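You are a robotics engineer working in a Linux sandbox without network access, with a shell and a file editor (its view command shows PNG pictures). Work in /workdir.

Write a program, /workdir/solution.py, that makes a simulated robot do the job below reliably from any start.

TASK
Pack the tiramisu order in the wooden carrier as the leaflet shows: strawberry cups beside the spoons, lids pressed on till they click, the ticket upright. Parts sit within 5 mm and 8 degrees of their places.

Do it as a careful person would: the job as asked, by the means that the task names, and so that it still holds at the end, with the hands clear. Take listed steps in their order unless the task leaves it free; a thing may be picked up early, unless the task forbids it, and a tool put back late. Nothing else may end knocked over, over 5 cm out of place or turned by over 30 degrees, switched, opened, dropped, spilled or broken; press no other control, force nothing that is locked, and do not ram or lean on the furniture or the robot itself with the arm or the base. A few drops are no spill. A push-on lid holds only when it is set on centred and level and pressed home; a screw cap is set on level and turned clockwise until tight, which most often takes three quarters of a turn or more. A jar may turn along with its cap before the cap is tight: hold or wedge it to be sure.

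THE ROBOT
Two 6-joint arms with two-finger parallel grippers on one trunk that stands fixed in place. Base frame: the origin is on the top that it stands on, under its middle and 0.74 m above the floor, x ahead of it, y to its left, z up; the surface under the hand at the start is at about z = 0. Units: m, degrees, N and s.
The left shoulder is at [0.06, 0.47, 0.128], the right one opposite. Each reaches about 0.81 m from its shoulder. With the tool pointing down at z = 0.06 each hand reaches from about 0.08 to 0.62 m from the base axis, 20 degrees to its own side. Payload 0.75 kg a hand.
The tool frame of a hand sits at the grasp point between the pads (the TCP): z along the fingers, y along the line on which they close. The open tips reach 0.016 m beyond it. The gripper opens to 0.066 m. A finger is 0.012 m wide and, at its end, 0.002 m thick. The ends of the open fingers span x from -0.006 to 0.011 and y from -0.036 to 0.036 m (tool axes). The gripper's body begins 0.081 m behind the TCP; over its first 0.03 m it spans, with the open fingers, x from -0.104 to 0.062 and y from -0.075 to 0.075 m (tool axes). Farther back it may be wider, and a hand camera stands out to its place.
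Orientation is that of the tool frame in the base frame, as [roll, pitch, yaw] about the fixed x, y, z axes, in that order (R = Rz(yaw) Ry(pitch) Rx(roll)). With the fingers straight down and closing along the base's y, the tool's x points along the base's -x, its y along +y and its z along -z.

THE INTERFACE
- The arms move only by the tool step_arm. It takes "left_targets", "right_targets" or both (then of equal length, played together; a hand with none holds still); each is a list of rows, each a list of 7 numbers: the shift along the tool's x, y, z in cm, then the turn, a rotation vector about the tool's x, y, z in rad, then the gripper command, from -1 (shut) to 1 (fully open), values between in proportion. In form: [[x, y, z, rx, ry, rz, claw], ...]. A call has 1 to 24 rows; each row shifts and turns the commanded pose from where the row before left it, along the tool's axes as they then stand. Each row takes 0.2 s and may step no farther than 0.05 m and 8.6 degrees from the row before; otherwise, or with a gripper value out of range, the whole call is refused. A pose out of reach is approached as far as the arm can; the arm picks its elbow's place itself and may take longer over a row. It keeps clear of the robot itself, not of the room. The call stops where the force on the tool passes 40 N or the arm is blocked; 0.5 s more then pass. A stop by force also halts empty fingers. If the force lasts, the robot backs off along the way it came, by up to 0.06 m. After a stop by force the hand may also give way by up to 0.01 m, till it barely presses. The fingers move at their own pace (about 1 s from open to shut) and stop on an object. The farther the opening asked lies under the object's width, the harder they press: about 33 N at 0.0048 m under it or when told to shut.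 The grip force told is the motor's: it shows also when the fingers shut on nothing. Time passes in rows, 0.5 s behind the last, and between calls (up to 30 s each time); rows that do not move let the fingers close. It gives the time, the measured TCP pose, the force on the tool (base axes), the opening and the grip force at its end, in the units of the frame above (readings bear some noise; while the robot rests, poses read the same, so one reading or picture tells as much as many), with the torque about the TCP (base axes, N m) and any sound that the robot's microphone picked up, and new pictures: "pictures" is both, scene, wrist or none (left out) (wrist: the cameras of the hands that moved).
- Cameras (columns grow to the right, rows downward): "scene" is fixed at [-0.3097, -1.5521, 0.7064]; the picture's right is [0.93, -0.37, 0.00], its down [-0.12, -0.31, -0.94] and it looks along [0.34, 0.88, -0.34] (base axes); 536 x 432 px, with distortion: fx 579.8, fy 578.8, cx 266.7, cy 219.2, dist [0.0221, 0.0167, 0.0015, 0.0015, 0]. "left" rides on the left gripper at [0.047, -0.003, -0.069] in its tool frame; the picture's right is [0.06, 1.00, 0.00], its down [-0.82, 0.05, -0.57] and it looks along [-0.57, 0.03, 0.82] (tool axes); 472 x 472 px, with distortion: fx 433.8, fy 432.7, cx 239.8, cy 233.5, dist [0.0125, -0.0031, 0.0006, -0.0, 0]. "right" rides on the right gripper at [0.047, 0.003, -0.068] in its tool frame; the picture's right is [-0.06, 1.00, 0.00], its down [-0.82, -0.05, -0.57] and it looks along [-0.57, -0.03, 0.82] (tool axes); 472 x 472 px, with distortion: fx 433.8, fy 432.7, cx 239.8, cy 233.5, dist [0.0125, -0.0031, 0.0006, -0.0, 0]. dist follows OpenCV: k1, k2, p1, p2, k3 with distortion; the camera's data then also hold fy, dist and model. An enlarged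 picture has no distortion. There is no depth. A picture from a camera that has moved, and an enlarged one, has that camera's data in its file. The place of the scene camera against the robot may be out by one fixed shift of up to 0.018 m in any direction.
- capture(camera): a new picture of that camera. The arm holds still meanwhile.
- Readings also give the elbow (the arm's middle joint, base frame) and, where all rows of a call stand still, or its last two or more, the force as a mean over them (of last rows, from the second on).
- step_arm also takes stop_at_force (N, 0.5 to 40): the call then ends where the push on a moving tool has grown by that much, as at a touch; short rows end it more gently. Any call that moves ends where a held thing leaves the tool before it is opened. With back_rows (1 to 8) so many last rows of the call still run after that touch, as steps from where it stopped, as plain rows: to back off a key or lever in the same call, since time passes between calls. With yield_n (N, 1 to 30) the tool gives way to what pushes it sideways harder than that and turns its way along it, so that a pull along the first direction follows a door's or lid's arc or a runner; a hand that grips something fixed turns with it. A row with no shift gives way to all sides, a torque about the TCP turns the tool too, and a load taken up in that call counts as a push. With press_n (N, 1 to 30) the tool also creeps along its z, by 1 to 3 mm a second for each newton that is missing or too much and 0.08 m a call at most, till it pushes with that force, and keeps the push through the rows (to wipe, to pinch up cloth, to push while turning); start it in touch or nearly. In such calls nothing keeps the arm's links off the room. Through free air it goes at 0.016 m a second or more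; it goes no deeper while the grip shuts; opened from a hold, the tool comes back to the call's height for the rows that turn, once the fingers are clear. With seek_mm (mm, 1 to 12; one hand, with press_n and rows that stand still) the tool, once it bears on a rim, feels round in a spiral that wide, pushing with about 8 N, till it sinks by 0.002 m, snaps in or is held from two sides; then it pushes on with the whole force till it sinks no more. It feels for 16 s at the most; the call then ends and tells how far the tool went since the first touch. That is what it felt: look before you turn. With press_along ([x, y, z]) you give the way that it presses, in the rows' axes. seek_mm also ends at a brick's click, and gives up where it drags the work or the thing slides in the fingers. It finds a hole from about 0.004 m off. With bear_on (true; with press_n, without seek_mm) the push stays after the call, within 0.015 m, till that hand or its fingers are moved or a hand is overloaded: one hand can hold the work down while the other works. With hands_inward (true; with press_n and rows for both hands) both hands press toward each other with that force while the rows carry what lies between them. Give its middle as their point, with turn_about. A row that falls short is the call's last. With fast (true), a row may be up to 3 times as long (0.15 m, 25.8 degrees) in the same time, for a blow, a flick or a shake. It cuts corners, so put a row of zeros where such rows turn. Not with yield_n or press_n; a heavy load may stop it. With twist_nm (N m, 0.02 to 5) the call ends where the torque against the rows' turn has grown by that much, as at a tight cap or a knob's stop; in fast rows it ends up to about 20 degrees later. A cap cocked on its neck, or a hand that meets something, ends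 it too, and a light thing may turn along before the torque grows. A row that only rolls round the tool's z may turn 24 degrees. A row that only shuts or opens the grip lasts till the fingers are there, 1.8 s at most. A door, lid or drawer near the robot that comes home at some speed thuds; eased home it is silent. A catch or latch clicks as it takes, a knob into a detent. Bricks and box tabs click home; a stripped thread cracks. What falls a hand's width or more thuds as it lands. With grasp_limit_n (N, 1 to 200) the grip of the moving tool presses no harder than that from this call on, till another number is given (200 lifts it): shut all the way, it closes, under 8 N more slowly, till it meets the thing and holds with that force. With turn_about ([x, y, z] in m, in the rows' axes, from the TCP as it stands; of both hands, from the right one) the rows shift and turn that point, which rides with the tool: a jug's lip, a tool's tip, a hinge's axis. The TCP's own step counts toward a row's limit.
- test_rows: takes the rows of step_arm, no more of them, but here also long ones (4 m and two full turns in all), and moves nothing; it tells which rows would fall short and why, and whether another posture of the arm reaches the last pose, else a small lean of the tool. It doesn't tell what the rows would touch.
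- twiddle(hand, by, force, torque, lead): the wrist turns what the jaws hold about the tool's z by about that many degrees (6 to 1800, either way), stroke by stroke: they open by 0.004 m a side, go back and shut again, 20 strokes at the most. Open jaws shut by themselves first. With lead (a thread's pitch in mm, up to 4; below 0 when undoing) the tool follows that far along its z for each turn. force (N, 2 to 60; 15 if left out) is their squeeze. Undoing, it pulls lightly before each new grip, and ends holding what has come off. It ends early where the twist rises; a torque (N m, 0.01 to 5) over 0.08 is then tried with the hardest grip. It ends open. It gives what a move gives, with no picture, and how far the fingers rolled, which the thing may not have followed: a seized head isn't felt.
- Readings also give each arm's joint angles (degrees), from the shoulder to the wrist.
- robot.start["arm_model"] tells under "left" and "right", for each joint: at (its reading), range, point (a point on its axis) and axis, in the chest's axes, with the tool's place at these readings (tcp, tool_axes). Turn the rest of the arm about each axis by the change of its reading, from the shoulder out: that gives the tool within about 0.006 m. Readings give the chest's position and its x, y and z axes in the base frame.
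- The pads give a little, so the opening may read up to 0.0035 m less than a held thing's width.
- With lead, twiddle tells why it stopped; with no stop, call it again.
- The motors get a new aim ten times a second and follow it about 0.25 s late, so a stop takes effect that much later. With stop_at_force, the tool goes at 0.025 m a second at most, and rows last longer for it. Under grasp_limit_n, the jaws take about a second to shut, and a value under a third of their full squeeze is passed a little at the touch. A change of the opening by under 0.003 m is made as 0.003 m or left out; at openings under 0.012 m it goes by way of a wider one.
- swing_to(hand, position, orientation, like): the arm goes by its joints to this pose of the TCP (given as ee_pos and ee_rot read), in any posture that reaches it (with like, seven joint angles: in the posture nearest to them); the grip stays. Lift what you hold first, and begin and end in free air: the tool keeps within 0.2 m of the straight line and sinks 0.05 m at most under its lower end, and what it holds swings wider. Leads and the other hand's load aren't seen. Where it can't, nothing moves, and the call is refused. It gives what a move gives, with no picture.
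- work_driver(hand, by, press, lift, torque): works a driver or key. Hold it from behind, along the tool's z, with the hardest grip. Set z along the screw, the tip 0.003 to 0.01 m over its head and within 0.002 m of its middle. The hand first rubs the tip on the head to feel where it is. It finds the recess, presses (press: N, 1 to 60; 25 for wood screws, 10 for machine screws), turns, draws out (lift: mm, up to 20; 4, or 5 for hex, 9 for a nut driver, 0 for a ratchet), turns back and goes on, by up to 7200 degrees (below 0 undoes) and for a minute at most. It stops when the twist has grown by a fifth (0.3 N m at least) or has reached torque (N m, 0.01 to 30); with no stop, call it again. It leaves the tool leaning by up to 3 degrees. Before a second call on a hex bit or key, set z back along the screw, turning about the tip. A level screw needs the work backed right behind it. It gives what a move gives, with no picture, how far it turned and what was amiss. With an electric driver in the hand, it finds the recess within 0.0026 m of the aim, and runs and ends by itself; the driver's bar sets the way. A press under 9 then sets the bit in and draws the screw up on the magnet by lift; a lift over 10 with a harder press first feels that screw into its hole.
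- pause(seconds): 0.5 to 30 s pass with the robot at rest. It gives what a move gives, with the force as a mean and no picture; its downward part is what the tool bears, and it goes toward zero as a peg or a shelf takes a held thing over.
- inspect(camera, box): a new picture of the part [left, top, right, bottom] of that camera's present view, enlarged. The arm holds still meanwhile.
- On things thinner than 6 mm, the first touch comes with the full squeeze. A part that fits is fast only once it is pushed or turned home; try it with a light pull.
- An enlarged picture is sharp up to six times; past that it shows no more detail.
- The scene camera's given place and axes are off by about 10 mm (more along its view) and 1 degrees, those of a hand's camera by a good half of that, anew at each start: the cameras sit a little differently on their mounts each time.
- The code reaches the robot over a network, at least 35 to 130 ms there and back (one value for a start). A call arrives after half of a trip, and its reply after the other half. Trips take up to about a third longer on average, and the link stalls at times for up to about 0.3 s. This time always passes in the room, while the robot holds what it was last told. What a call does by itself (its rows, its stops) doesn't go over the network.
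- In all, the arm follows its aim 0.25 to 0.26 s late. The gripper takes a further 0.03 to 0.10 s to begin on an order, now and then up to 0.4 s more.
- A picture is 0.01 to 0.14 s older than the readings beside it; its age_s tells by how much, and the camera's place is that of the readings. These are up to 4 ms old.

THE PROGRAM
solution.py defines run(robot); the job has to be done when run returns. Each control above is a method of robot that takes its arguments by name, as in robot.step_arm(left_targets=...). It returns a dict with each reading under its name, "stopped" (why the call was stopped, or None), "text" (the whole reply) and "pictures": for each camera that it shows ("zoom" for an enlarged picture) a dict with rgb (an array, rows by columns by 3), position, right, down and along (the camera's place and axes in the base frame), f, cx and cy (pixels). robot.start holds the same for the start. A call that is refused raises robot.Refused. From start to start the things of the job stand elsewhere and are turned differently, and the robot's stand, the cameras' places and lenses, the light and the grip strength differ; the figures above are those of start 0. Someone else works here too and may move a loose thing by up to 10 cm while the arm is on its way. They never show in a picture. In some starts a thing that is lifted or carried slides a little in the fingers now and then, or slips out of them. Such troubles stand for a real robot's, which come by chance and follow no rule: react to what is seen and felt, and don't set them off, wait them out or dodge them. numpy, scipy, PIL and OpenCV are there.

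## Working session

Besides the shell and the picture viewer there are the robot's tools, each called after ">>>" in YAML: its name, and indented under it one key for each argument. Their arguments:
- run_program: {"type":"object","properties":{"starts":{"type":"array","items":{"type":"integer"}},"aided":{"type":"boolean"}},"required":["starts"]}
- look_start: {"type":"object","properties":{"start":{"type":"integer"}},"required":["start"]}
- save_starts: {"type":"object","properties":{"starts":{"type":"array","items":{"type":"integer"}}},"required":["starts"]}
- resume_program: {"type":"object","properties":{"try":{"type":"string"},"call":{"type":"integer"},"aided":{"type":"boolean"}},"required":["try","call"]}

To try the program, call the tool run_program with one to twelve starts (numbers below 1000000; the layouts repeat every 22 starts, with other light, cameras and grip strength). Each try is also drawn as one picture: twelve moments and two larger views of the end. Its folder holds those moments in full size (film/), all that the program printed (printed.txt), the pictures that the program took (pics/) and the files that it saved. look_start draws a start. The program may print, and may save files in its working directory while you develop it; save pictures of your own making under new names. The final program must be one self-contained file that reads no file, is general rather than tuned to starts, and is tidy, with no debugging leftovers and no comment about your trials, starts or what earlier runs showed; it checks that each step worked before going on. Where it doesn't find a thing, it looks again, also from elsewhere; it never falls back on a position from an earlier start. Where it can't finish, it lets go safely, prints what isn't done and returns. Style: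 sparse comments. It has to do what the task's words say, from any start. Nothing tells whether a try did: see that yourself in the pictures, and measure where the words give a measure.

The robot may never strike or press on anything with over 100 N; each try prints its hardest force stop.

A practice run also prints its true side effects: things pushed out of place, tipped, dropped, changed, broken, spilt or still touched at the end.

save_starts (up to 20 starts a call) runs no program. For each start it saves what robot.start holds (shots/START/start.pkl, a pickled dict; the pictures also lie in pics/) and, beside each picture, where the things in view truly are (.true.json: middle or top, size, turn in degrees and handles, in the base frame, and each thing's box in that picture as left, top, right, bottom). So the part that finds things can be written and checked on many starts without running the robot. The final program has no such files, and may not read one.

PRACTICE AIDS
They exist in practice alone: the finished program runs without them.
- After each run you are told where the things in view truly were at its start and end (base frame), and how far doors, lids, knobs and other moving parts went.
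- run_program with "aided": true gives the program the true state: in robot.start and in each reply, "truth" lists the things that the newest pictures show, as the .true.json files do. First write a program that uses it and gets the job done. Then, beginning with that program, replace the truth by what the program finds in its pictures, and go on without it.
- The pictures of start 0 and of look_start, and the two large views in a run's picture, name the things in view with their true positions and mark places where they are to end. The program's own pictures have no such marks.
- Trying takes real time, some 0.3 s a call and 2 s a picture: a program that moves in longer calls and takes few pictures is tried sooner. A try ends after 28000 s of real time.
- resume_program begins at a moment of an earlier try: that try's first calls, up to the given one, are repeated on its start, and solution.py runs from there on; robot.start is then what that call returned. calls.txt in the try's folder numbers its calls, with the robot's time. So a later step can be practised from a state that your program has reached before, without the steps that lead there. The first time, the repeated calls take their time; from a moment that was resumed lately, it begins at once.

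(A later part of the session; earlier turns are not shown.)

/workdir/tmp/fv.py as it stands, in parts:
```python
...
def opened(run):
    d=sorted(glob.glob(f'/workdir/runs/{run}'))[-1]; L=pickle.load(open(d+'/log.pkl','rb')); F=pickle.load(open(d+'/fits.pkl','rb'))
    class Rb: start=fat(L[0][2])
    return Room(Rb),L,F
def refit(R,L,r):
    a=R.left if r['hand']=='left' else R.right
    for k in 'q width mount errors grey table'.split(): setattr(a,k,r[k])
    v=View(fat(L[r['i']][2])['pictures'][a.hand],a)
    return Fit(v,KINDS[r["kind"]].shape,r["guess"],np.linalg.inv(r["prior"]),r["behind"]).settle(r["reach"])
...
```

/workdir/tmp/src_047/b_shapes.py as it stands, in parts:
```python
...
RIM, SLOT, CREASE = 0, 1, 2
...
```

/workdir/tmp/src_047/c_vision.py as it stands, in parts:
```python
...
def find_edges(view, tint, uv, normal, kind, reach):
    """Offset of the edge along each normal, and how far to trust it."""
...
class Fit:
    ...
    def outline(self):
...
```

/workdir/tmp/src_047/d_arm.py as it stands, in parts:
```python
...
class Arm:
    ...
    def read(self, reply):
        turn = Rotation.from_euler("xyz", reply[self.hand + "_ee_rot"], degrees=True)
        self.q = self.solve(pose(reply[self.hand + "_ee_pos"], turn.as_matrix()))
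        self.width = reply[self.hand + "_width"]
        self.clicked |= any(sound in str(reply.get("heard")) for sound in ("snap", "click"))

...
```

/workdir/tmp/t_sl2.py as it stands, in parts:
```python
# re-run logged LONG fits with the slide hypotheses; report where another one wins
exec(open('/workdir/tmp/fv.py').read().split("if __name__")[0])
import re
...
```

View /workdir/tmp/m.png

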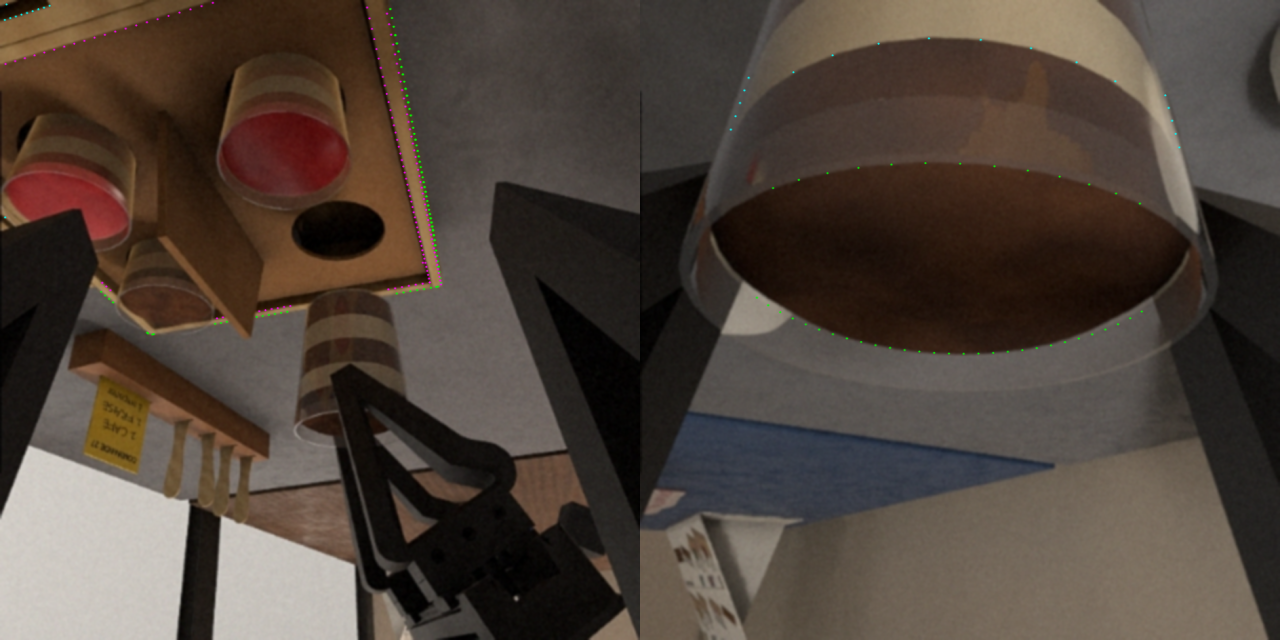

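```bash
cd /workdir; cat src/d_arm.py; ls runs | tail -15; tail -40 runs/053_start153/printed.txt | cut -c1-220
```

```text
# ---------------------------------------------------------------- arms

JOINTS = [0, 1, 3, 4, 5, 6]
OPEN = 66 * MM
STIFFNESS = np.array([43, 265, 227, 10, 37, 10])  # of the joints, N m / rad
LEAST_BEND = np.array([-np.inf, -np.inf, 2, -np.inf, 2, -np.inf]) * DEG  # beyond straight a joint would fold back
# joint offsets, shift of the arm's base, length and turn of the hand
ERROR_SIZES = np.r_[np.array([1.3, 0.7, 0.7, 3, 2.5, 2.5]) * DEG, [1.5 * MM] * 4, [0.4 * DEG] * 3]
# how far the reckoned pose of a hand may be off, as its calibration goes on
UNTRIED, TRIED, CALIBRATED = (spread(*[shift] * 3, *[turn] * 3) for shift, turn in ((10, 3), (3, 0.8), (1.2, 0.3)))


def camera_pose(picture):
    axes = np.array([picture["right"], picture["down"], picture["along"]]).T
    return pose(picture["position"], Rotation.from_matrix(axes).as_matrix())


class Arm:
    """Kinematics, calibration and motion of one arm. Angles q are those that the motors read."""

    def __init__(self, robot, hand):
        self.robot, self.hand, start = robot, hand, robot.start
        model = start["arm_model"][hand]
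        chest = np.array([0, 0, start["chest position"][2]]).round(3)
        points, axes = (np.array(model[key])[JOINTS] for key in ("point", "axis"))
        self.shoulder = points[1] + chest
        self.upper, self.fore, self.palm = np.linalg.norm(
            [points[2] - points[1], points[4] - points[2], model["tcp"] - points[4]], axis=1)
        at = self.solve(pose(model["tcp"] + chest, np.array(model["tool_axes"]).T))
        signs = np.sign((axes * self.frames(at)[1]).sum(1))
        room = (np.array(model["range"]) - np.array(model["at"])[:, None])[JOINTS] * DEG
        self.limits = np.sort(at[:, None] + signs[:, None] * room)
        self.errors = np.zeros(len(ERROR_SIZES))
        self.doubt = UNTRIED
        self.droop = np.zeros(6)
        self.opening, self.partner, self.clicked = OPEN, None, False
        self.load, self.hold, self.pickup, self.grip, self.loose = None, None, None, None, None
        self.grey, self.table = None, np.inf
        self.failures = []
        self.read(start)
        self.command = self.q + self.lags(self.q)[0]
        self.mount = inv(self.chain(self.q)) @ camera_pose(start["pictures"][hand])

    def read(self, reply):
        turn = Rotation.from_euler("xyz", reply[self.hand + "_ee_rot"], degrees=True)
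        self.q = self.solve(pose(reply[self.hand + "_ee_pos"], turn.as_matrix()))
        self.width = reply[self.hand + "_width"]
        self.clicked |= any(sound in str(reply.get("heard")) for sound in ("snap", "click"))

    def frames(self, q):
        """Tool pose, joint axes, elbow and wrist."""
        waist = about(2, q[..., 0])
        fore = waist @ about(1, q[..., 1] + q[..., 2])
        rolled = fore @ about(0, q[..., 3])
        hand = rolled @ about(1, q[..., 4]) @ about(0, q[..., 5])
        elbow = self.shoulder + self.upper * (waist @ about(1, q[..., 1]))[..., 0]
        wrist = elbow + self.fore * fore[..., 0]
        axes = [waist[..., 2], waist[..., 1], waist[..., 1], fore[..., 0], rolled[..., 1], hand[..., 0]]
        tool = pose(wrist + self.palm * hand[..., 0], hand @ about(1, np.pi / 2))
        return tool, np.stack(axes, -2), elbow, wrist

    def chain(self, q):
        return self.frames(q)[0]

    def solve(self, T):
        """Joint angles for a pose; the elbow is straight where it is out of reach."""
        x, y, z = np.moveaxis(T[..., :3, 3] - self.palm * T[..., :3, 2] - self.shoulder, -1, 0)
        cosine = (x * x + y * y + z * z - self.upper ** 2 - self.fore ** 2) / (2 * self.upper * self.fore)
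        waist, elbow = np.arctan2(y, x), np.arccos(np.clip(cosine, -1, 1))
        shoulder = -np.arctan2(z, np.hypot(x, y)) - np.arctan2(
            self.fore * np.sin(elbow), self.upper + self.fore * np.cos(elbow))
        N = about(1, -shoulder - elbow) @ about(2, -waist) @ T[..., :3, :3] @ about(1, -np.pi / 2)
        return np.stack([waist, shoulder, elbow, np.arctan2(N[..., 1, 0], -N[..., 2, 0]),
                         np.arccos(np.clip(N[..., 0, 0], -1, 1)), np.arctan2(N[..., 0, 1], N[..., 0, 2])], -1)

    def ends(self):
        return pose(self.errors[6:9]), twist(np.r_[0, 0, self.errors[9:]])

    def tool(self, q=None):
        """Where the tool truly is."""
        base, hand = self.ends()
        return base @ self.chain((self.q if q is None else q) + self.errors[:6]) @ hand

    def angles(self, T):
        base, hand = self.ends()
        return self.solve(inv(base) @ T @ inv(hand)) - self.errors[:6]

    def strain(self, q):
        """0 for an easy posture, 1 and more at a limit or a singularity."""
        room = np.minimum(q - self.limits[:, 0], self.limits[:, 1] - q).min(-1) / DEG
        elbow, roll, pitch = np.moveaxis(q[..., 2:5], -1, 0) / DEG
        return np.max([(16 - room) / 12, (50 - elbow) / 34, (40 - pitch) / 25, (np.abs(roll) - 70) / 60,
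                       0 * room], axis=0)

    def shyness(self, q):
        """A cost for postures like those in which the present step has failed."""
        return sum(np.exp(-((q - failure) ** 2).sum(-1) / (25 * DEG) ** 2) for failure in self.failures)

    def send(self, commands, **options):
        """Plays joint commands as rows. Returns the last reply and whether all rows ran."""
        rows, previous = [], self.command
        for command in commands:
            step = untwist(inv(self.chain(previous)) @ self.chain(command))
            parts = int(max(np.linalg.norm(step[:3]) / 0.046, np.linalg.norm(step[3:]) / (8 * DEG))) + 1
            for q in np.linspace(previous, command, parts + 1)[1:]:
                step = untwist(inv(self.chain(previous)) @ self.chain(q))
                rows.append([*map(float, step[:3] * 100), *map(float, step[3:]), 2 * self.opening / OPEN - 1])
                previous = q
        for first in range(0, len(rows), 24):
            try:
                reply = self.robot.step_arm(**{self.hand + "_targets": rows[first:first + 24]}, **options)
            except self.robot.Refused as refusal:
                raise Trouble(f"a move of the {self.hand} arm was refused") from refusal
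            self.read(reply)
            self.partner.read(reply)
            whole = not reply["stopped"] and not any("out of reach" in key for key in reply)
            if not whole:
                previous, self.droop = self.q, np.zeros(6)
                break
        self.command = previous
        if self.load and (self.width < self.hold.width / 4 or "left the tool" in str(reply["stopped"])):
            raise Slipped(f"the {self.load.kind.name} slipped out of the fingers")
        return reply, whole

    def paced(self, path, pace):
        """Rows' worth of a joint path, eased at both ends."""
        poses = self.chain(path)
        shift = np.linalg.norm(np.diff(poses[:, :3, 3], axis=0), axis=1)
        turn = Rotation.from_matrix(poses[:-1, :3, :3].transpose(0, 2, 1) @ poses[1:, :3, :3]).magnitude()
        done = np.r_[0, np.cumsum(np.maximum(shift / pace, turn / min(7 * DEG, 4 * pace)) + 1e-9)]
        for count in itertools.count(1):
            steps = np.minimum(np.minimum(np.arange(count) + 1, count - np.arange(count)) * 0.3, 1)
            if steps.sum() >= done[-1]:
                marks = np.cumsum(steps) / steps.sum() * done[-1]
                return np.array([np.interp(marks, done, joint) for joint in path.T]).T

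    def lags(self, q):
        """How far the commands must lead the joints, against gravity and against friction."""
        inner, outer = (np.hypot(*(p - self.shoulder)[:2]) for p in self.frames(q)[2:])
        sag = np.array([0, -2.7 * outer, -1.1 * (outer - inner), 0, 0, 0])
        return sag * DEG, np.array([0.13, 2 * outer, 0.1 + 0.7 * abs(outer - inner), 0.07, 0.14, 0.11]) * DEG

    def follow(self, path, pace=0.04, **options):
        """Moves along a joint path, and learns what droop the model of the lags leaves."""
        before = mark = self.q
        lead, ways, commands = self.command - before, np.zeros(6), []
        for q in self.paced(np.vstack([before, path]), pace):
            going = np.abs(q - mark) > 0.05 * DEG
            ways, mark = np.where(going, np.sign(q - mark), ways), np.where(going, q, mark)
            sag, friction = self.lags(q)
            commands.append(q + np.where(ways != 0, sag + self.droop + ways * friction, lead))
        reply, whole = self.send(np.maximum(commands + commands[-1:], LEAST_BEND), **options)
        if whole:
            lag = np.clip(self.command - self.q - sag, -6 * DEG, 6 * DEG)
            moved = ways * (self.q - before) > 0.15 * DEG
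            self.droop = np.where(moved, lag - ways * friction, np.clip(self.droop, lag - friction, lag + friction))
        return reply, whole

    def glide(self, goal, pace=0.02, **options):
        return self.follow(self.angles(blend(self.tool(), goal, np.linspace(0, 1, 7)[1:])), pace, **options)

    def fingers(self, opening, **options):
        self.opening = opening
        return self.send([self.command], **options)[0]

    def error(self, goal, point):
        T = self.tool()
        return np.r_[carry(goal, point) - carry(T, point), rotvec(goal[:3, :3] @ T[:3, :3].T)]

    def jacobian(self, point):
        T, axes, elbow, wrist = self.frames(self.q)
        levers = carry(T, point) - [self.shoulder, self.shoulder, elbow, wrist, wrist, wrist]
        return np.c_[np.cross(axes, levers), axes].T

    def correct(self, error, point):
        weights = 1 / np.r_[0.3 * MM, 0.3 * MM, 0.6 * MM, [0.3 * DEG] * 3]
        J = self.jacobian(point) * weights[:, None]
        change = np.linalg.solve(J.T @ J + np.eye(6) / (1.5 * DEG) ** 2, J.T @ (error * weights))
        return self.follow([self.q + change], 0.02)

    def push(self, point):
        """The downward force at a point, but for a constant, from how far shoulder and elbow trail."""
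        levers = -self.jacobian(point)[2, 1:3]
        return levers @ (self.droop * STIFFNESS)[1:3] / (levers @ levers)

    def descend(self, goal, point, gate, gauge):
        """Lowers a point that rides with the tool, plumb over its goal from the gate's height on.

        The gauge scales a sideways error so that 1 is just near enough. Returns how high over the goal
        the point ends: more than a little if something bears it.
        """
        if self.strain(self.angles(goal)) > 1.2:
            raise Blocked(f"the {self.hand} arm doesn't reach that far")
        error, patience = self.error(goal, point), 10
        pushes, free = [self.push(point)], self.droop
        for _ in range(45):
            height = -error[2]
            if height < 0.7 * MM:
                break
            room = height - gate - 4 * MM
            step = np.clip(room if height > gate else (gate - height) / 2, 2.5 * MM, 8 * MM)
            off = np.linalg.norm(gauge @ error[:2]) > 1 or abs(error[3:]).max() > 0.8 * DEG
            if off and patience and height > gate + 1.5 * MM:
                step = min(room / 2, 8 * MM)
                patience -= step < 2.5 * MM
            error *= 0.9 if np.hypot(*error[:2]) > 2 * MM else 0.7 if height > gate else 0.4
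            step = min(step, height + 0.3 * MM)
            error[2] = -step
            whole = self.correct(error, point)[1]
            error = self.error(goal, point)
            load = self.push(point) - np.median(pushes)
            stalled = height + error[2] < step / 2 and len(pushes) > 2
            delicate = self.load and -error[2] < gate + 3 * MM
            if not whole or load > (4.5 if stalled else 8) * (1 if delicate else 1.7):
                break
            if load < 1.5 or len(pushes) < 3:
                pushes.append(self.push(point))
                free = self.droop if -error[2] > gate + 2 * MM else free
        self.droop = free
        return -error[2]

    def relax(self):
        """Stops pushing on whatever the tool bears on."""
        self.send([self.q + self.lags(self.q)[0] + self.droop])

    def press(self, point):
        """Presses a point that rides with the tool straight down, harder and harder, until it clicks."""
        rest, give = self.command, -self.jacobian(point)[2] / STIFFNESS
        for force in range(6, 46, 3):
            if self.clicked:
                break
            reply, whole = self.send([rest + give * force] * 2)
            if not whole:
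                return
            if np.linalg.norm(reply[self.hand + "_wrist_force"]) > 35:
                break
        self.send([rest])
046_start60
046_start66
046_start82
053_start102
053_start110
053_start132
053_start138
053_start139
053_start153
053_start168
053_start170
053_start172
053_start184
053_start221
053_start233
Stopped, as something is where the left hand should go. Not packed: coffee cup, lid, lid, lid, lid, spoon, spoon, spoon, spoon, ticket.
```

```bash
cd /workdir; cat src/c_vision.py; cat src/b_things.py; cat tmp/fv.py; ls runs/053_start153 | head -20
```

```text
# ---------------------------------------------------------------- pictures

# hue (degrees) and least saturation in the plane of log(R/G), log(G/B)
TINTS = {"wood": (10, 30, 0.24), "card": (29, 50, 0.3), "yellow": (-8, 15, 0.65), "blue": (-150, -85, 0.4),
         "red": (70, 115, 0.7), "cocoa": (44, 62, 0.33), "wood or card": (10, 50, 0.24)}


def ramp(x, at, width):
    return np.clip((x - at) / width + 0.5, 0, 1)


class View:
    """One picture of a hand camera, with the arm's readings at that moment."""

    def __init__(self, picture, arm):
        self.picture, self.arm, self.q, self.width = picture, arm, arm.q.copy(), arm.width
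        self.rgb = cv2.GaussianBlur(picture["rgb"].astype(np.float32), (0, 0), 0.7)
        self.size = np.array(self.rgb.shape[1::-1])
        self.f = np.array([picture["f"], picture.get("fy", picture["f"])])
        self.c = np.array([picture["cx"], picture["cy"]])
        self.dist = np.array(picture.get("dist", np.zeros(5)), float)
        self.develop()

    def develop(self):
        self.maps = {}
        self.cover(self.arm.mount)
        logs = np.log(cv2.GaussianBlur(self.rgb, (0, 0), 0.8) + 3)
        chroma = logs[..., :2] - logs[..., 1:]
        self.level = logs.mean(2)
        self.grey = self.arm.grey
        if self.grey is None:
            self.grey = np.zeros(2)
            for radius in (0.25, 0.12, 0.06):
                dull = self.free & (np.abs(chroma - self.grey).max(2) < radius) & (self.level > 3.6)
                if dull.mean() > 0.05:
                    self.grey = np.median(chroma[dull], axis=0)
        a, b = np.moveaxis(chroma - self.grey, 2, 0)
        self.hue, self.saturation, self.warmth = np.arctan2(a, b) / DEG, np.hypot(a, b), a + b
        self.table = min(np.percentile(self.level[self.free], 35), self.arm.table + 0.15)

    @property
    def camera(self):
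        return self.arm.tool(self.q) @ self.arm.mount

    def moved(self, q):
        """The same field of view, from another posture."""
        view = copy.copy(self)
        view.q = q
        return view

    def cover(self, mount):
        """Marks the pixels that no finger hides."""
        hidden = np.zeros(self.rgb.shape[:2], np.uint8)
        for side in (-1, 1):
            corners = self.project(carry(inv(mount), finger(self.width, side)), lens=False)
            for part in np.split(corners.round().astype(np.int32), [7]):
                cv2.fillConvexPoly(hidden, cv2.convexHull(part), 1)
        self.free = cv2.dilate(hidden, np.ones((9, 9), np.uint8)) == 0
        self.free[:2] = self.free[-2:] = self.free[:, :3] = self.free[:, -2:] = False

    def project(self, points, lens=True):
        xy = points[:, :2] / np.maximum(points[:, 2:], 0.005)
        if lens:
            k1, k2, p1, p2 = self.dist[:4]
            x, y = np.clip(xy, -1, 1).T
            r2 = x * x + y * y
            bend = k1 * r2 + k2 * r2 * r2
            xy = xy + np.c_[x * bend + 2 * p1 * x * y + p2 * (r2 + 2 * x * x),
                            y * bend + 2 * p2 * x * y + p1 * (r2 + 2 * y * y)]
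        return xy * self.f + self.c

    def shows(self, uv):
        inside = ((uv >= 0) & (uv <= self.size - 1)).all(1)
        u, v = np.clip(uv, 0, self.size - 1).round().astype(int).T
        return inside & self.free[v, u]

    def map(self, tint):
        """How much each pixel looks like that material, 0 to 1."""
        if tint not in self.maps:
            if tint == "white":
                bright = self.level + 2.5 * np.clip(self.warmth, 0, 0.2)  # what lies in shade looks warmer
                m = ramp(bright, self.table + 0.36, 0.4) * ramp(-self.saturation, -0.23, 0.1)
            elif tint == "dark":
                m = ramp(-self.level, 0.4 - self.table, 0.5)
            else:
                low, high, least = TINTS[tint]
                m = (ramp(self.hue, low, 4) * ramp(-self.hue, -high, 4)
                     * ramp(self.saturation, least, least * 0.8))
            self.maps[tint] = m.astype(np.float32)
        return self.maps[tint]


def sample(image, uv):
    uv = uv.astype(np.float32)
    return cv2.remap(image, uv[..., 0], uv[..., 1], cv2.INTER_LINEAR, borderMode=cv2.BORDER_REPLICATE)


def profiles(image, uv, normal, steps):
    along = np.c_[-normal[:, 1], normal[:, 0]]
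    line = uv[:, None] + steps[None, :, None] * normal[:, None]
    return sum(sample(image, line + k * along[:, None]) for k in (-1.5, 0, 1.5)) / 3


def peak(score, steps):
    rows = np.arange(len(score))
    best = score.argmax(1)
    at = np.clip(best, 1, score.shape[1] - 2)
    left, top, right = score[rows, at - 1], score[rows, at], score[rows, at + 1]
    nudge = np.clip(0.5 * (left - right) / np.minimum(left - 2 * top + right, -1e-6), -1, 1)
    return steps[at] + nudge * (steps[1] - steps[0]), np.where(best == at, top, 0)


def find_edges(view, tint, uv, normal, kind, reach):
    """Offset of the edge along each normal, and how far to trust it."""
    offset, weight = np.zeros(len(uv)), np.zeros(len(uv))
    if reach > FINE:
        steps = np.arange(-reach - 4, reach + 4.5)
        near = 1 - 0.3 * (steps[4:-4] / reach) ** 2
        for which, image, gain in ((RIM, view.map(tint), 1.0), (SLOT, view.level, 1.5)):
            rows = kind == which
            if rows.any():
                line = profiles(image, uv[rows], normal[rows], steps)
                fall = sum(line[:, 4 - k:-4 - k] - line[:, 4 + k:len(steps) - 4 + k] for k in (1, 2, 3, 4))
                offset[rows], strength = peak(fall * gain / 4 * near, steps[4:-4])
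                weight[rows] = ramp(strength, 0.4, 0.4)
    else:
        steps = np.arange(-reach - 1.5, reach + 1.6, 0.5)
        line = profiles(view.rgb, uv, normal, steps)
        change = line[:, :-4] - line[:, 4:]
        grey = change.mean(2)
        score = np.sqrt(grey ** 2 + 2 * ((change - grey[..., None]) ** 2).mean(2))
        score = np.where((kind == SLOT)[:, None], grey, score)
        offset, strength = peak(score, steps[2:-2])
        weight = ramp(strength, 8, 10) * np.where(kind == CREASE, 0.3, 1)
    return offset, weight * view.shows(uv + normal * offset[:, None])


class Fit:
    """A shape's pose in the camera's frame, from its edges and a guess with covariance."""

    def __init__(self, view, shape, guess, cov, behind=()):
        self.view, self.shape, self.behind = view, shape, behind
        self.guess, self.prior, self.M = guess, np.linalg.inv(cov), guess
        self.info, self.support, self.edged, self.count = np.zeros((6, 6)), 0.0, 0.0, 0

    def foresee(self):
        """The covariance that the edges in view would leave."""
        points, uv, normal, kind = self.outline()
        self.solve(points, uv, normal, np.where(kind == CREASE, 0.3, 1), 0.7, rounds=1)
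        return self.cov

    def settle(self, reach):
        """Moves the shape onto edges that lie within so many pixels."""
        view, shape = self.view, self.shape
        if reach > 12:
            self.slide(reach)
        for step in (24, 18, 12, 12, 8, 5, 5, FINE, 2, 2):
            if step <= max(reach, FINE):
                points, uv, normal, kind = self.outline()
                if len(points) < 8:
                    return self
                offset, weight = find_edges(view, shape.tint, uv, normal, kind, step)
                self.solve(points, uv + normal * offset[:, None], normal, weight, max(0.7, step / 3))
        sure = kind != CREASE
        miss = np.abs(((view.project(carry(self.M, points)) - uv) * normal).sum(1) - offset)
        good = (weight > 0.25) & (miss < 1.3) & sure
        inner = sample(view.map(shape.tint), np.array([uv - 3 * normal, uv - 8 * normal])).max(0)
        self.count = int((good & ((inner > 0.3) | (kind != RIM))).sum())
        self.support, self.edged = np.array([self.count, good.sum()]) / max(sure.sum(), 8)
        return self

    def outline(self):
        eye = inv(self.M)[:3, 3]
        points, along, out, kind = self.shape.edges(eye)
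        here = carry(self.M, points)
        uv = self.view.project(here)
        tangent = unit(self.view.project(carry(self.M, points + along * 1e-4)) - uv)
        normal = np.c_[-tangent[:, 1], tangent[:, 0]]
        outward = self.view.project(carry(self.M, points + out * 1e-4)) - uv
        normal *= np.where((normal * outward).sum(1) < 0, -1, 1)[:, None]
        keep = (here[:, 2] > 0.02) & self.view.shows(uv)
        for solids, M, alike in self.behind:  # no edge shows against a thing that looks alike
            back = inv(M)
            keep &= ~hides(solids, back[:3, 3], carry(back, here), alike * 4 * MM, alike)
        return points[keep], uv[keep], normal[keep], kind[keep]

    def slide(self, reach):
        """Shifts the whole outline to where the colours suit it best."""
        points, uv, normal, kind = self.outline()
        rim = kind == RIM
        if rim.sum() < 8:
            return
        points, uv, normal = points[rim], uv[rim], normal[rim]
        image = np.where(self.view.free, self.view.map(self.shape.tint), np.nan)
        grid = np.arange(-reach, reach + 1, 3.0)
        shifts = np.stack(np.meshgrid(grid, grid), -1).reshape(-1, 1, 2)
        score = sum(np.nan_to_num(sample(image, uv + shifts - k * normal)
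                                  - sample(image, uv + shifts + k * normal)).mean(1) for k in (3, 8))
        best = shifts[np.argmax(score - 0.15 * (shifts[:, 0] ** 2).sum(1) / reach ** 2), 0]
        self.solve(points, uv + best, normal, np.full(len(uv), 0.3), 30)

    def solve(self, points, target, normal, weight, scale, rounds=4):
        for _ in range(rounds):
            here = carry(self.M, points)
            miss = ((self.view.project(here) - target) * normal).sum(1)
            slope = normal * self.view.f / here[:, 2:]
            slope = np.c_[slope, -(slope * here[:, :2]).sum(1) / here[:, 2]] @ self.M[:3, :3]
            J = np.c_[slope, np.cross(points, slope)]
            # neighbouring samples share their errors
            w = weight / (1 + (miss / scale) ** 2) ** 2 / (4 * min(scale, 2) ** 2)
            self.info = J.T @ (J * w[:, None])
            pull = J.T @ (w * miss) + self.prior @ untwist(inv(self.guess) @ self.M)
            self.M = self.M @ twist(-np.linalg.solve(self.info + self.prior, pull))

    @property
    def cov(self):
        return np.linalg.inv(self.info + self.prior)

    @property
    def good(self):
        return self.support > 0.4 and self.support + self.edged > 1.2 and self.count >= 20

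    @property
    def T(self):
        """Where the shape is as the camera's arm reckons."""
        return self.view.camera @ self.M


# ---------------------------------------------------------------- the parts
# Each part's frame lies under its middle. The carrier's x points to the spoons, its y to the ticket.

class Kind:
    def __init__(self, name, shape, solids, height, turns, round_=False):
        self.name, self.shape, self.solids, self.round = name, shape, solids, round_
        self.height = height * MM  # where its footprint shows best
        self.turns = turns  # how many yaws its footprint allows


def carrier_shape():
    solids = [box(-100, 100, -95, 95, 0, 5), box(100, 120, -80, 80, 0, 40), box(-40, 40, 95, 109, 0, 40)]
    for s in (-1, 1):
        solids += [np.sort(part * [s, s, 1], axis=0) for part in (
            box(94, 100, -95, 95, 0, 40), box(-100, 100, 89, 95, 0, 40), box(86.2, 94, -89, 89, 5, 31),
            box(-60, 60, 19.5, 22.5, 5, 13), box(77, 80, -14, 14, 5, 13))]
    slots = [box(108, 112.3, y - 9.8, y + 9.8, 0, 40) for y in SPOON_SLOTS]
    return Blocks("wood", solids, slots + [box(-31.5, 31.5, 100.3, 103.7, 0, 40)])


def spoon_profile():
    end = [(8.5 * np.sin(a), 8.5 - 8.5 * np.cos(a)) for a in np.linspace(0, np.pi / 2, 9)]
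    half = end + [(8.5 - 2.75 * np.exp(-((z - 47) / 18) ** 2), z) for z in range(11, 47, 4)]
    return half + [(width, 94 - z) for width, z in half[::-1]]


def cup(name, tint):
    return Kind(name, Dessert(tint), [box(-25.5, 25.5, -25.5, 25.5, 0, 60)], 56, 1, True)


FLOOR, LEDGE, LID_SEAT, SPOON_FLOOR, TICKET_FLOOR = np.array([5, 31, 53, 8, 20]) * MM
SPOON_SLOTS = (-60, -20, 20, 60)
RACK_SLOTS = (-5.5, 34.5, 74.5, 114.5)
RACK_TICKET, RACK_FLOOR, RACK_TOP = -85.5, 6 * MM, 30 * MM
HOLES = tuple(itertools.product((42, -42), (48, -48)))
CARRIER = Kind("carrier", carrier_shape(), carrier_shape().solids, 25, 4)
ICE = Kind("ice pack", Hull("blue", rounded((150, 36, 24), 5)), [box(-75, 75, -18, 18, 0, 24)], 14, 1)
CARD = [box(-92.4, 92.4, -87.4, 87.4, 0, 3), box(-45, 45, -2, 2, 3, 58)]
HOLDER = Kind("pot holder", Blocks("card", CARD, holes=[np.array([x, y, 24.5, 3]) * MM for x, y in HOLES]), CARD, 2, 2)
STRAWBERRY, COFFEE = cup("strawberry cup", "red"), cup("coffee cup", "cocoa")
LID = Kind("lid", Hull("white", turned([(27.8, 0), (28.1, 2), (28.1, 9), (25.8, 14), (23, 16.3)])),
           [box(-28, 28, -28, 28, 0, 16.5)], 9, 1, True)
SPOON = Kind("spoon", Plate("wood", spoon_profile(), 2), [box(-1, 1, -8.5, 8.5, 0, 94)], 47, 1)
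TICKET = Kind("ticket", Hull("yellow", rounded((60, 1.5, 85), 0)), [box(-30, 30, -1, 1, 0, 85)], 55, 1)
RACK = Kind("rack", Blocks("card", [box(-16, 16, -135, 135, 0, 30)]), [box(-16, 16, -135, 135, 0, 30)], 20, 1)
LEAFLET = Kind("leaflet", Hull("white", np.zeros((1, 3))), [box(0, 200, -212, 212, 0, 300)], 0, 1)
FLAT, LONG = (SPOON, TICKET), (ICE, HOLDER)
ORDER = [ICE, HOLDER] + [STRAWBERRY] * 2 + [COFFEE] * 2 + [LID] * 4 + [SPOON] * 4 + [TICKET]
# usage: fv.py run fit-numbers... ; re-runs the logged fits with the present code and draws them
exec(open('/workdir/tmp/dev.py').read())
KINDS={k.name:k for k in ORDER+[CARRIER,RACK]}
def opened(run):
    d=sorted(glob.glob(f'/workdir/runs/{run}'))[-1]; L=pickle.load(open(d+'/log.pkl','rb')); F=pickle.load(open(d+'/fits.pkl','rb'))
    class Rb: start=fat(L[0][2])
    return Room(Rb),L,F
def refit(R,L,r):
    a=R.left if r['hand']=='left' else R.right
    for k in 'q width mount errors grey table'.split(): setattr(a,k,r[k])
    v=View(fat(L[r['i']][2])['pictures'][a.hand],a)
    return Fit(v,KINDS[r["kind"]].shape,r["guess"],np.linalg.inv(r["prior"]),r["behind"]).settle(r["reach"])
if __name__=='__main__':
    R,L,F=opened(sys.argv[1]); ims=[]
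    for n in sys.argv[2:]:
        if n[0]=='c': ims.append(cv2.resize(list(fat(L[int(n[1:])][2])['pictures'].values())[0]['rgb'],(944,944),interpolation=cv2.INTER_CUBIC)); continue
        im=None
        for m in n.rstrip('z').split('+'):
            f=refit(R,L,F[int(m)]); print(m,F[int(m)]['kind'],'%.2f'%f.support,f.count,untwist(inv(f.guess)@f.M)*U,np.sqrt(np.diag(f.cov))*U); im=draw(f,im,4 if n[-1]=='z' else 2)
        if n[-1]=='z':
            uv=f.outline()[1]*4; c=(uv.min(0)+uv.max(0))/2; s=int(np.ptp(uv,axis=0).max()*1.15+80); im=cv2.getRectSubPix(im,(s,s),tuple(c))
        ims.append(im)
    n=len(ims); show(ims,min(n,2) if n in(1,2,4) else 3 if n<=6 else 4,size=640 if n<=2 else 520 if n<=4 else 440 if n<=6 else 350)
calls.txt
film
film.png
fits.pkl
log.pkl
out.txt
pics
printed.txt
solution.py
states.pkl
```

```bash
cd /workdir; cat src/b_shapes.py; cat tmp/logger.py; cat tmp/o.sh tmp/rep2.sh
```

```text
# ---------------------------------------------------------------- shapes

RIM, SLOT, CREASE = 0, 1, 2
FINE = 3
TIP = 16.0 * MM


def box(x0, x1, y0, y1, z0, z1):
    return np.array([[x0, y0, z0], [x1, y1, z1]]) * MM


def hides(solids, eye, points, margin=0.0, beyond=False):
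    """Which sight lines from the eye to the points, or on beyond them, pass through any of the boxes."""
    ray = np.ascontiguousarray((points - eye).T)
    t = (np.array(solids) + [[-margin], [margin]] - eye)[..., None] / np.where(np.abs(ray) < 1e-9, 1e-9, ray)
    enter, leave = t.min(1).max(1), t.max(1).min(1)
    return ((enter < leave) & (leave > 0) & (beyond | (enter < 1))).any(0)


def circle(radius, z, count, centre=(0, 0)):
    angle = np.arange(count) * 2 * np.pi / count
    radial = np.c_[np.cos(angle), np.sin(angle), np.zeros(count)]
    return np.r_[centre, z] + radius * radial, radial, np.cross(UP, radial)


class Blocks:
    """A thing made of boxes, with slots and round holes in their tops."""

    def __init__(self, tint, solids, slots=(), holes=(), pitch=4 * MM):
        self.tint, self.solids, self.rows = tint, solids, []
        for solid in solids:
            for axis, side in itertools.product(range(3), (0, 1)):
                if axis == 2 or solid[1, 2] - solid[0, 2] > 4 * MM:  # the walls of a sheet blur with its top
                    self.add_face(solid, axis, side, pitch, CREASE, 1)
        for slot in slots:
            self.add_face(slot, 2, 1, pitch / 2, SLOT, -1)
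        for x, y, radius, z in holes:
            points, radial, along = circle(radius, z, 56, (x, y))
            self.add(points, along, -radial, UP, RIM)
        self.points, self.along, self.out, self.face, self.kind = map(np.concatenate, zip(*self.rows))

    def add(self, points, along, out, face, kind):
        vectors = [np.broadcast_to(v, points.shape) for v in (along, out, face)]
        self.rows.append((points, *vectors, np.full(len(points), kind)))

    def add_face(self, solid, axis, side, pitch, kind, sense):
        axes = np.eye(3)
        face = axes[axis] * (2 * side - 1)
        for across, end in itertools.product(set(range(3)) - {axis}, (0, 1)):
            run = 3 - axis - across
            length = solid[1, run] - solid[0, run]
            count = max(1, int(length / pitch))
            points = np.zeros((count, 3))
            points[:, axis], points[:, across] = solid[side, axis], solid[end, across]
            points[:, run] = solid[0, run] + (np.arange(count) + 0.5) / count * length
            out = axes[across] * (2 * end - 1) * sense
            if kind != SLOT:
                points = points[~self.holds(points + (out - face) * 0.3 * MM)
                                & ~self.holds(points + (face - out) * 0.3 * MM)]
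            self.add(points, axes[run], out, face, kind)

    def holds(self, points):
        return np.any([((points > s[0]) & (points < s[1])).all(1) for s in self.solids], axis=0)

    def edges(self, eye):
        sight = unit(eye - self.points)
        brink = (sight * self.out).sum(1) < 0.02
        keep = ((sight * self.face).sum(1) > 0.02) & ~hides(self.solids, eye, self.points, -0.2 * MM)
        outside = self.points + (self.out + self.face) * MM
        backed = hides(self.solids, eye, outside, beyond=True)
        kind = np.where((self.kind == CREASE) & brink & ~backed, RIM, self.kind)
        keep &= np.where(kind == CREASE, self.face[:, 2] > 0.5, brink | (kind == SLOT))
        return self.points[keep], self.along[keep], self.out[keep], kind[keep]


class Hull:
    """A convex thing, known by its outline."""

    def __init__(self, tint, corners):
        self.tint, self.corners, self.middle = tint, corners, corners.mean(0)

    def edges(self, eye):
        ahead = unit(self.middle - eye)
        across = unit(np.cross(ahead, [0.6, 0.7, 0.1]))
        rays = self.corners - eye
        image = rays @ np.c_[across, np.cross(ahead, across)] / np.maximum(rays @ ahead, 1e-3)[:, None]
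        ring = cv2.convexHull(image.astype(np.float32), returnPoints=False).ravel()
        ring = np.r_[ring, ring[0]]
        length = np.r_[0, np.cumsum(np.linalg.norm(np.diff(image[ring], axis=0), axis=1))]
        at = np.interp((np.arange(96) + 0.5) / 96 * length[-1], length, np.arange(len(ring)))
        first, second = self.corners[ring[at.astype(int)]], self.corners[ring[at.astype(int) + 1]]
        points, along = first + (second - first) * (at % 1)[:, None], unit(second - first)
        out = unit(np.cross(along, points - eye))
        out *= np.sign((out * (points - self.middle)).sum(1))[:, None]
        return points, along, out, np.full(len(points), RIM)


class Dessert:
    """What shows of a dessert in its clear cup: its top through the mouth, and two layers of cream."""

    TOP, MOUTH = (24, 54.7), (24.65, 61)
    CREAM = (((21.45, 15.2), (22.3, 27.1)), ((23.1, 39), (23.8, 49)))

    def __init__(self, tint):
        self.tint = tint

    def edges(self, eye):
        rows = []
        for (radius, z), (other_radius, other_z) in np.array([(self.TOP, self.MOUTH), (self.MOUTH, self.TOP)]) * MM:
            points, radial, along = circle(radius, z, 72)
            through = eye + (points - eye) * (other_z - eye[2]) / (z - eye[2])
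            keep = np.hypot(*through[:, :2].T) < other_radius
            rows.append((points[keep], along[keep], radial[keep], np.full(keep.sum(), RIM)))
        for layer in np.array(self.CREAM) * MM:
            low, high = (circle(*ring, 40)[0] for ring in layer)
            _, radial, along = circle(1, 0, 40)
            slope = unit(high - low)
            facing = (unit(eye - low) * np.cross(along, slope)).sum(1)
            keep = facing > max(0.3, 1.5 * np.linalg.norm(eye - low[0]))
            for points, way in (low, -1), (high, 1):
                rows.append((points[keep], along[keep], way * slope[keep], np.full(keep.sum(), SLOT)))
            for i in np.flatnonzero(facing * np.roll(facing, 1) < 0) if keep.any() else ():
                share = facing[i] / (facing[i] - facing[i - 1])
                a, b = (ring[i] + (ring[i - 1] - ring[i]) * share for ring in (low, high))
                rows.append((np.linspace(a, b, 7)[1:-1], [slope[i]] * 5, [radial[i]] * 5, [SLOT] * 5))
        return map(np.concatenate, zip(*rows))


def turned(profile):
    """Points on a body of revolution, from (radius, height) in mm."""
    return np.vstack([circle(radius * MM, z * MM, 48)[0] for radius, z in profile])


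def rounded(size, radius):
    """Points on a box with round edges that stands on the origin."""
    ball = unit(np.array([p for p in itertools.product(range(-3, 4), repeat=3) if max(map(abs, p)) == 3], float))
    inner = np.array(size) / 2 - radius
    corners = [ball[(ball * s >= 0).all(1)] * radius + inner * s for s in itertools.product((-1, 1), repeat=3)]
    return (np.vstack(corners) + UP * size[2] / 2) * MM


class Plate:
    """A flat thing, thin along x, from its half width at some heights in mm."""

    def __init__(self, tint, profile, thickness):
        self.tint = tint
        half, z = np.array(profile).T * MM
        ring = np.c_[np.zeros(2 * len(z)), np.r_[half, -half[::-1]], np.r_[z, z[::-1]]]
        length = np.r_[0, np.cumsum(np.linalg.norm(np.diff(ring, axis=0), axis=1))]
        ring = np.array([np.interp(np.linspace(0, length[-1], 120), length, c) for c in ring.T]).T
        middle, along = (ring[1:] + ring[:-1]) / 2, unit(np.diff(ring, axis=0))
        self.face = np.repeat([[1.0, 0, 0], [-1.0, 0, 0]], len(middle), axis=0)
        self.points = np.tile(middle, (2, 1)) + self.face * thickness * MM / 2
        self.along = np.tile(along, (2, 1))
        self.side = np.cross(self.along, [1, 0, 0])

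    def edges(self, eye):
        sight = eye - self.points
        face, side = (sight * self.face).sum(1) > 0, (sight * self.side).sum(1) > 0
        keep = face != side
        return (self.points[keep], self.along[keep], (self.face + self.side)[keep], np.full(keep.sum(), RIM))


def finger(width, side):
    """Corners of a finger as its camera sees it, in the tool's frame: seven of its blade, four of its slide."""
    corners = np.array([[7.6, 1.5, 0], [7.6, 0, 0], [-2.4, 0, 0], [15.3, 19.7, -40], [-22.2, 5.5, -55], [19, 25, -55],
                        [19, 5.5, -55], [20.3, 5, -55], [20.3, 40, -55], [-22, 5.5, -55], [-22, 40, -55]]) * MM
    return (corners + [0, width / 2, TIP]) * [1, side, 1]


class Fingers:
    tint = "dark"

    def __init__(self, width):
        rows = []
        for side in (-1, 1):
            c = finger(width, side)
            for a, b, count, out in ((0, 3, 30, (1, side, 1)), (0, 1, 1, (1, 0, 1)),
                                     (1, 2, 8, (0, -side, 1)), (2, 4, 30, (-1, -side, 0))):
                share = (np.arange(count)[:, None] + 0.7) / (count + 0.4)
                points = c[a] + (c[b] - c[a]) * share
                rows.append((points, np.tile(unit(c[b] - c[a]), (count, 1)), np.tile(out, (count, 1))))
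        self.points, self.along, self.out = map(np.concatenate, zip(*rows))

    def edges(self, eye):
        return self.points, self.along, self.out, np.full(len(self.points), RIM)

import pickle as _pk, sys as _sys, traceback as _tb, time as _time
def wrap(a): return (a+np.pi)%(2*np.pi)-np.pi
_U=np.repeat([1000,1/DEG],3)
class _S: states={}; log=[]; fits=[]; t=0; truth={}; n=0
class _Log:
    def __init__(s, robot):
        s._r=robot; s.start=robot.start; s.Refused=robot.Refused; _S.log=[('start',{},s._slim(robot.start))]
    def _slim(s,r):
        r=dict(r); r['pictures']={k:{**p,'rgb':cv2.imencode('.png',np.ascontiguousarray(p['rgb']))[1]} for k,p in r.get('pictures',{}).items()}; return r
    def __getattr__(s,name):
        def call(**k):
            r=getattr(s._r,name)(**k); _S.log.append((name,k,s._slim(r))); _S.t=r.get('t',_S.t)
            odd={a:b for a,b in r.items() if b is not None and not isinstance(b,np.ndarray) and a not in ('t','text','pictures','truth','stopped','stops so far') and not a.startswith('stopped') and not a.startswith(('left_','right_','chest','left joints','right joints'))}
            if r.get('stopped') or (odd and name!='capture'): _p('!!',name,r.get('stopped'),odd)
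            return r
        return call
def _p(*a): print('%4d %5.0f'%(len(_S.log)-1,_S.t),*a)
_vi=View.__init__
def _view(s,picture,arm): s.i=len(_S.log)-1; _vi(s,picture,arm)
View.__init__=_view
_set=Fit.settle
def _se(s,reach): s.reach=reach; return _set(s,reach)
Fit.settle=_se
_sight=sight
def sight(room,view,thing,T,cov,doubt=None):
    f=_sight(room,view,thing,T,cov,doubt); a=view.arm
    _S.fits.append(dict(i=view.i,hand=a.hand,q=view.q,width=view.width,mount=a.mount,errors=a.errors,grey=a.grey,table=a.table,kind=thing.kind.name,guess=f.guess,prior=f.prior,reach=f.reach,behind=f.behind,M=f.M,support=f.support,count=f.count,good=f.good))
    if _S.n:
        tr=_S.log[view.i][2].get('truth'); e=''
        if tr:
            tr=tr['things'] if isinstance(tr,dict) else tr; c=carry(f.T,np.mean([np.min(thing.kind.solids,(0,1)),np.max(thing.kind.solids,(0,1))],0)*([0,0,1] if thing.kind is not CARRIER else 1))
            t=min([t for t in tr if thing.kind.name.split()[-1 if thing.kind.name[0]=='p' else 0] in t['name']],key=lambda t:np.linalg.norm(t['centre']-c),default=None)
            if t: e='tru %s y%.0f t%s'%((c-t['centre'])*1e3,wrap(yaw_of(f.T)-t['yaw']*DEG)/DEG,t['tilt'])
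        _p('   fit#%d'%(len(_S.fits)-1),a.hand[0],thing.kind.name[:6],'OK' if f.good else 'BAD','%.2f/%.2f'%(f.support,f.edged),f.count,untwist(inv(T)@f.T)*_U,e)
    return f
_desc=Arm.descend; _corr=Arm.correct
def _de(s,goal,point,gate,within):
    tr=[]; ps=[s.push(point)]
    def co(s,e,p): r=_corr(s,e,p); tr.append(s.error(goal,point)*_U); ps.append(s.push(point)); return r
    Arm.correct=co; tr.append(s.error(goal,point)*_U)
    try: r=_desc(s,goal,point,gate,within)
    finally: Arm.correct=_corr
    _p('   descend gate %.0f:'%(gate*1e3),' '.join('%.1f/%.1f'%(-e[2],np.hypot(*e[:2]))+('!%.0f'%(p-np.median(ps)) if abs(p-np.median(ps))>2.5 else '') for e,p in zip(tr,ps)),tr[-1][3:]); return r
Arm.descend=_de
_fing=Arm.fingers
def _fi(s,w,**k):
    r=_fing(s,w,**k)
    if w==0: _p('   shut %.1f F %s'%(s.width*1e3,r[s.hand+'_finger_force']))
    return r
Arm.fingers=_fi
_prs=Arm.press
def _pr(s,point):
    n=len(_S.log); T=s.tool(); _prs(s,point); _p('   press',*[np.array(r[2][s.hand+'_wrist_force']).round().astype(int) for r in _S.log[n:]],s.error(T,point)*_U)
Arm.press=_pr
def _wrap(name):
    f=globals()[name]
    def g(*a,**k):
        if name not in ('track','lower','place'): _p(name,*[x.hand if isinstance(x,Arm) else x.kind.name if isinstance(x,Thing) else x.name if isinstance(x,Kind) else '' for x in a],*(['tilt %.0f w%.0f'%(-np.arcsin(a[4][2,0])/DEG,a[3].width*1e3)] if name=='pick' else []))
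        if name=='pack': _S.states[len(_S.log)-1]=_state(a[0])
        try: r=f(*a,**k)
        except Trouble as e: _p(name,'TROUBLE',e); raise
        if name=='survey': _S.n=1; _S.room=a[0]; _p('carrier',a[0].carrier.T[:2,3],yaw_of(a[0].carrier.T)/DEG,[t.kind.name for t in a[0].things if t.T is None])
        if name=='check' and not a[1].seen_home: _p('UNSEEN')
        if isinstance(r,(bool,np.bool_)): _p(' ',name,'->',r)
        return r
    globals()[name]=g
for _n in ('survey','pack','pick','place','lower','check','search','put_back','recover','press_on','track','hand_over','relay'):
    if _n in globals(): _wrap(_n)
def _state(R):
    ix=lambda t: None if t is None else R.things.index(t)
    return _pk.dumps(dict(arms=[{k:v for k,v in vars(a).items() if k not in ('robot','partner','load','hold')} for a in R.arms],things=[{**{k:v for k,v in vars(t).items() if k not in ('kind','base')},'base':ix(t.base)} for t in R.things]))
_run=run
def run(robot):
    np.set_printoptions(suppress=True,precision=1,linewidth=200,floatmode='fixed')
    r=_Log(robot); out=_sys.stdout; _sys.stdout=open('out.txt','w',buffering=1); t0=_time.time()
    import builtins
    def pr(*a): builtins.print(*a); builtins.print(*a,file=out)
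    globals()['print']=lambda *a,**k: builtins.print(*a,**k) if k or _sys._getframe(1).f_code.co_name=='_p' else pr(*a)
    try: _run(r)
    except BaseException:
        print(_tb.format_exc(),flush=True); print(_tb.format_exc()[-300:],file=out)
    finally:
        _p('end, real %.0f s'%(_time.time()-t0)); _sys.stdout=out; _pk.dump(_S.log,open('log.pkl','wb')); _pk.dump(_S.fits,open('fits.pkl','wb')); _pk.dump(_S.states,open('states.pkl','wb'))
#!/bin/bash
# o.sh run from-call to-call
awk -v a=${2:-0} -v b=${3:-99999} '($1 !~ /^[0-9]+$/ && on) || ($1 ~ /^[0-9]+$/ && (on = ($1>=a && $1<=b)))' $(ls -d /workdir/runs/$1 | tail -1)/out.txt | sed 's/  */ /g; s/\[ /[/g; s/-0\.0\b/0/g; s/ 0\.0\b/ 0/g' | cut -c1-${W:-260} | grep -v "^ *[0-9]* [0-9]* \(plan\|lower\|release\|place\) [a-z ]*$"
W=${W:-130} bash /workdir/tmp/rep.sh "$1" | awk '/lower -> False/{n++; next} /^==/{if(n)print "   lowerFalse x" n; n=0} {print} END{if(n)print "   lowerFalse x" n}'
```

```bash
cd /workdir; grep -n "fit#35[0-9]\|fit#36[0-9]\|TROUBLE\|recover\|put_back" runs/053_start153/out.txt | cut -c1-170; cat > tmp/q1.py <<'E'
import sys
sys.argv=['x','053_start153']
src=open('/workdir/tmp/fv.py').read().replace("if __name__=='__main__':","if False:")
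exec(src)
R,L,F=opened('053_start153')
f=refit(R,L,F[359]); v=f.view
print(f.support,f.edged,f.count,v.grey)
pts,uv,n,k=f.outline()
off,w=find_edges(v,'wood',uv,n,k,2)
for i in np.flatnonzero(k==RIM)[::4]:
    p=uv[i]-3*n[i]; x,y=p.round().astype(int)
    print(uv[i].round(), 'off %.1f w %.2f hue %.0f sat %.2f lev %.2f'%(off[i],w[i],v.hue[y,x],v.saturation[y,x],v.level[y,x]))
E
python3 tmp/q1.py
```

```text
132: 294   431    fit#350 r coffee OK 0.89/0.89 62 [-0.6  0.0  0.0 -0.0  0.0  0.0] 
133: 294   431    fit#351 r lid OK 0.98/0.98 83 [-0.6  0.0 -0.5  0.0  0.1 -0.0] 
134: 294   431    fit#352 r lid OK 0.92/0.92 88 [ 0.4 -0.2 -1.3 -0.1  0.2 -0.0] 
135: 294   431    fit#353 r lid BAD 0.00/0.00 0 [ 3.9 -3.1  0.1 -0.0 -0.0 -0.0] 
138: 297   439    fit#354 l coffee OK 1.00/1.00 33 [-0.3  0.6  0.7  0.0  0.0  0.0] 
141: 310   453    fit#355 l coffee OK 0.70/0.70 42 [ 0.7 -1.1  0.6 -1.2 -0.7 -0.0] 
142: 310   453    fit#356 l coffee OK 0.70/0.70 42 [ 0.7 -1.1  0.6 -1.2 -0.7 -0.0] 
143: 313   461    fit#357 r carrie BAD 0.31/0.31 41 [ 0.3 -0.9 -0.1 -0.0  0.0 -0.0] 
144: 313   461    fit#358 r carrie BAD 0.36/0.36 49 [ 0.3 -0.8 -0.1  0.1 -0.0 -0.2] 
145: 313   461    fit#359 r carrie BAD 0.36/0.36 49 [ 0.3 -0.8 -0.1  0.1 -0.0 -0.2] 
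146: 313   461 track TROUBLE the carrier isn't where it was
147: 313   461 place TROUBLE the carrier isn't where it was
148: 313   461 recover   
149: 313   461 put_back  left
150: 313   461 put_back TROUBLE something is where the left hand should go
151: 313   461 recover TROUBLE something is where the left hand should go
152: 313   461 pack TROUBLE something is where the left hand should go
154: 313   461 put_back  left
155: 313   461 put_back TROUBLE something is where the left hand should go
0.362962962962963 0.362962962962963 49 [0.08 0.05]
[319. 173.] off -1.5 w 1.00 hue 24 sat 0.41 lev 4.68
[317. 160.] off -1.6 w 1.00 hue 24 sat 0.40 lev 4.69
[315. 148.] off -1.8 w 1.00 hue 28 sat 0.40 lev 4.59
[312. 134.] off -1.8 w 1.00 hue 27 sat 0.41 lev 4.56
[309. 119.] off -2.0 w 1.00 hue 27 sat 0.44 lev 4.49
[306. 102.] off -2.5 w 0.00 hue 25 sat 0.44 lev 4.44
[302.  85.] off -2.4 w 0.00 hue 26 sat 0.47 lev 4.31
[299.  65.] off -2.5 w 0.00 hue 27 sat 0.46 lev 4.23
[294.  43.] off 0.1 w 0.70 hue 27 sat 0.44 lev 4.06
[290.  19.] off -2.5 w 0.00 hue 26 sat 0.48 lev 4.03
[320. 177.] off -1.2 w 1.00 hue 24 sat 0.39 lev 4.75
[322. 192.] off -0.6 w 1.00 hue 23 sat 0.39 lev 4.82
[325. 208.] off 0.4 w 1.00 hue 25 sat 0.33 lev 4.83
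[312. 213.] off -2.5 w 0.00 hue 25 sat 0.37 lev 4.66
[292. 216.] off -2.5 w 0.00 hue 27 sat 0.43 lev 4.55
[198. 232.] off -2.5 w 0.00 hue 28 sat 0.42 lev 4.51
[162. 238.] off -2.5 w 0.00 hue 26 sat 0.37 lev 4.60
[319. 173.] off -1.6 w 1.00 hue 26 sat 0.40 lev 4.74
[322. 188.] off -0.8 w 1.00 hue 22 sat 0.39 lev 4.79
[324. 204.] off 0.0 w 1.00 hue 24 sat 0.39 lev 4.80
[318. 164.] off -1.7 w 1.00 hue 22 sat 0.41 lev 4.65
[315. 151.] off -1.6 w 1.00 hue 25 sat 0.39 lev 4.69
[313. 137.] off -1.7 w 1.00 hue 26 sat 0.42 lev 4.59
[310. 123.] off -2.0 w 1.00 hue 25 sat 0.41 lev 4.55
[307. 107.] off -2.3 w 0.00 hue 27 sat 0.43 lev 4.43
[303.  89.] off -2.5 w 0.00 hue 28 sat 0.44 lev 4.49
[300.  70.] off -2.5 w 0.00 hue 27 sat 0.46 lev 4.25
[296.  49.] off -2.5 w 0.00 hue 29 sat 0.46 lev 4.05
[291.  25.] off -0.2 w 0.81 hue 24 sat 0.54 lev 4.02
[321. 211.] off 0.0 w 1.00 hue 23 sat 0.37 lev 4.82
[ 80. 220.] off -0.5 w 1.00 hue 19 sat 0.32 lev 4.89
```

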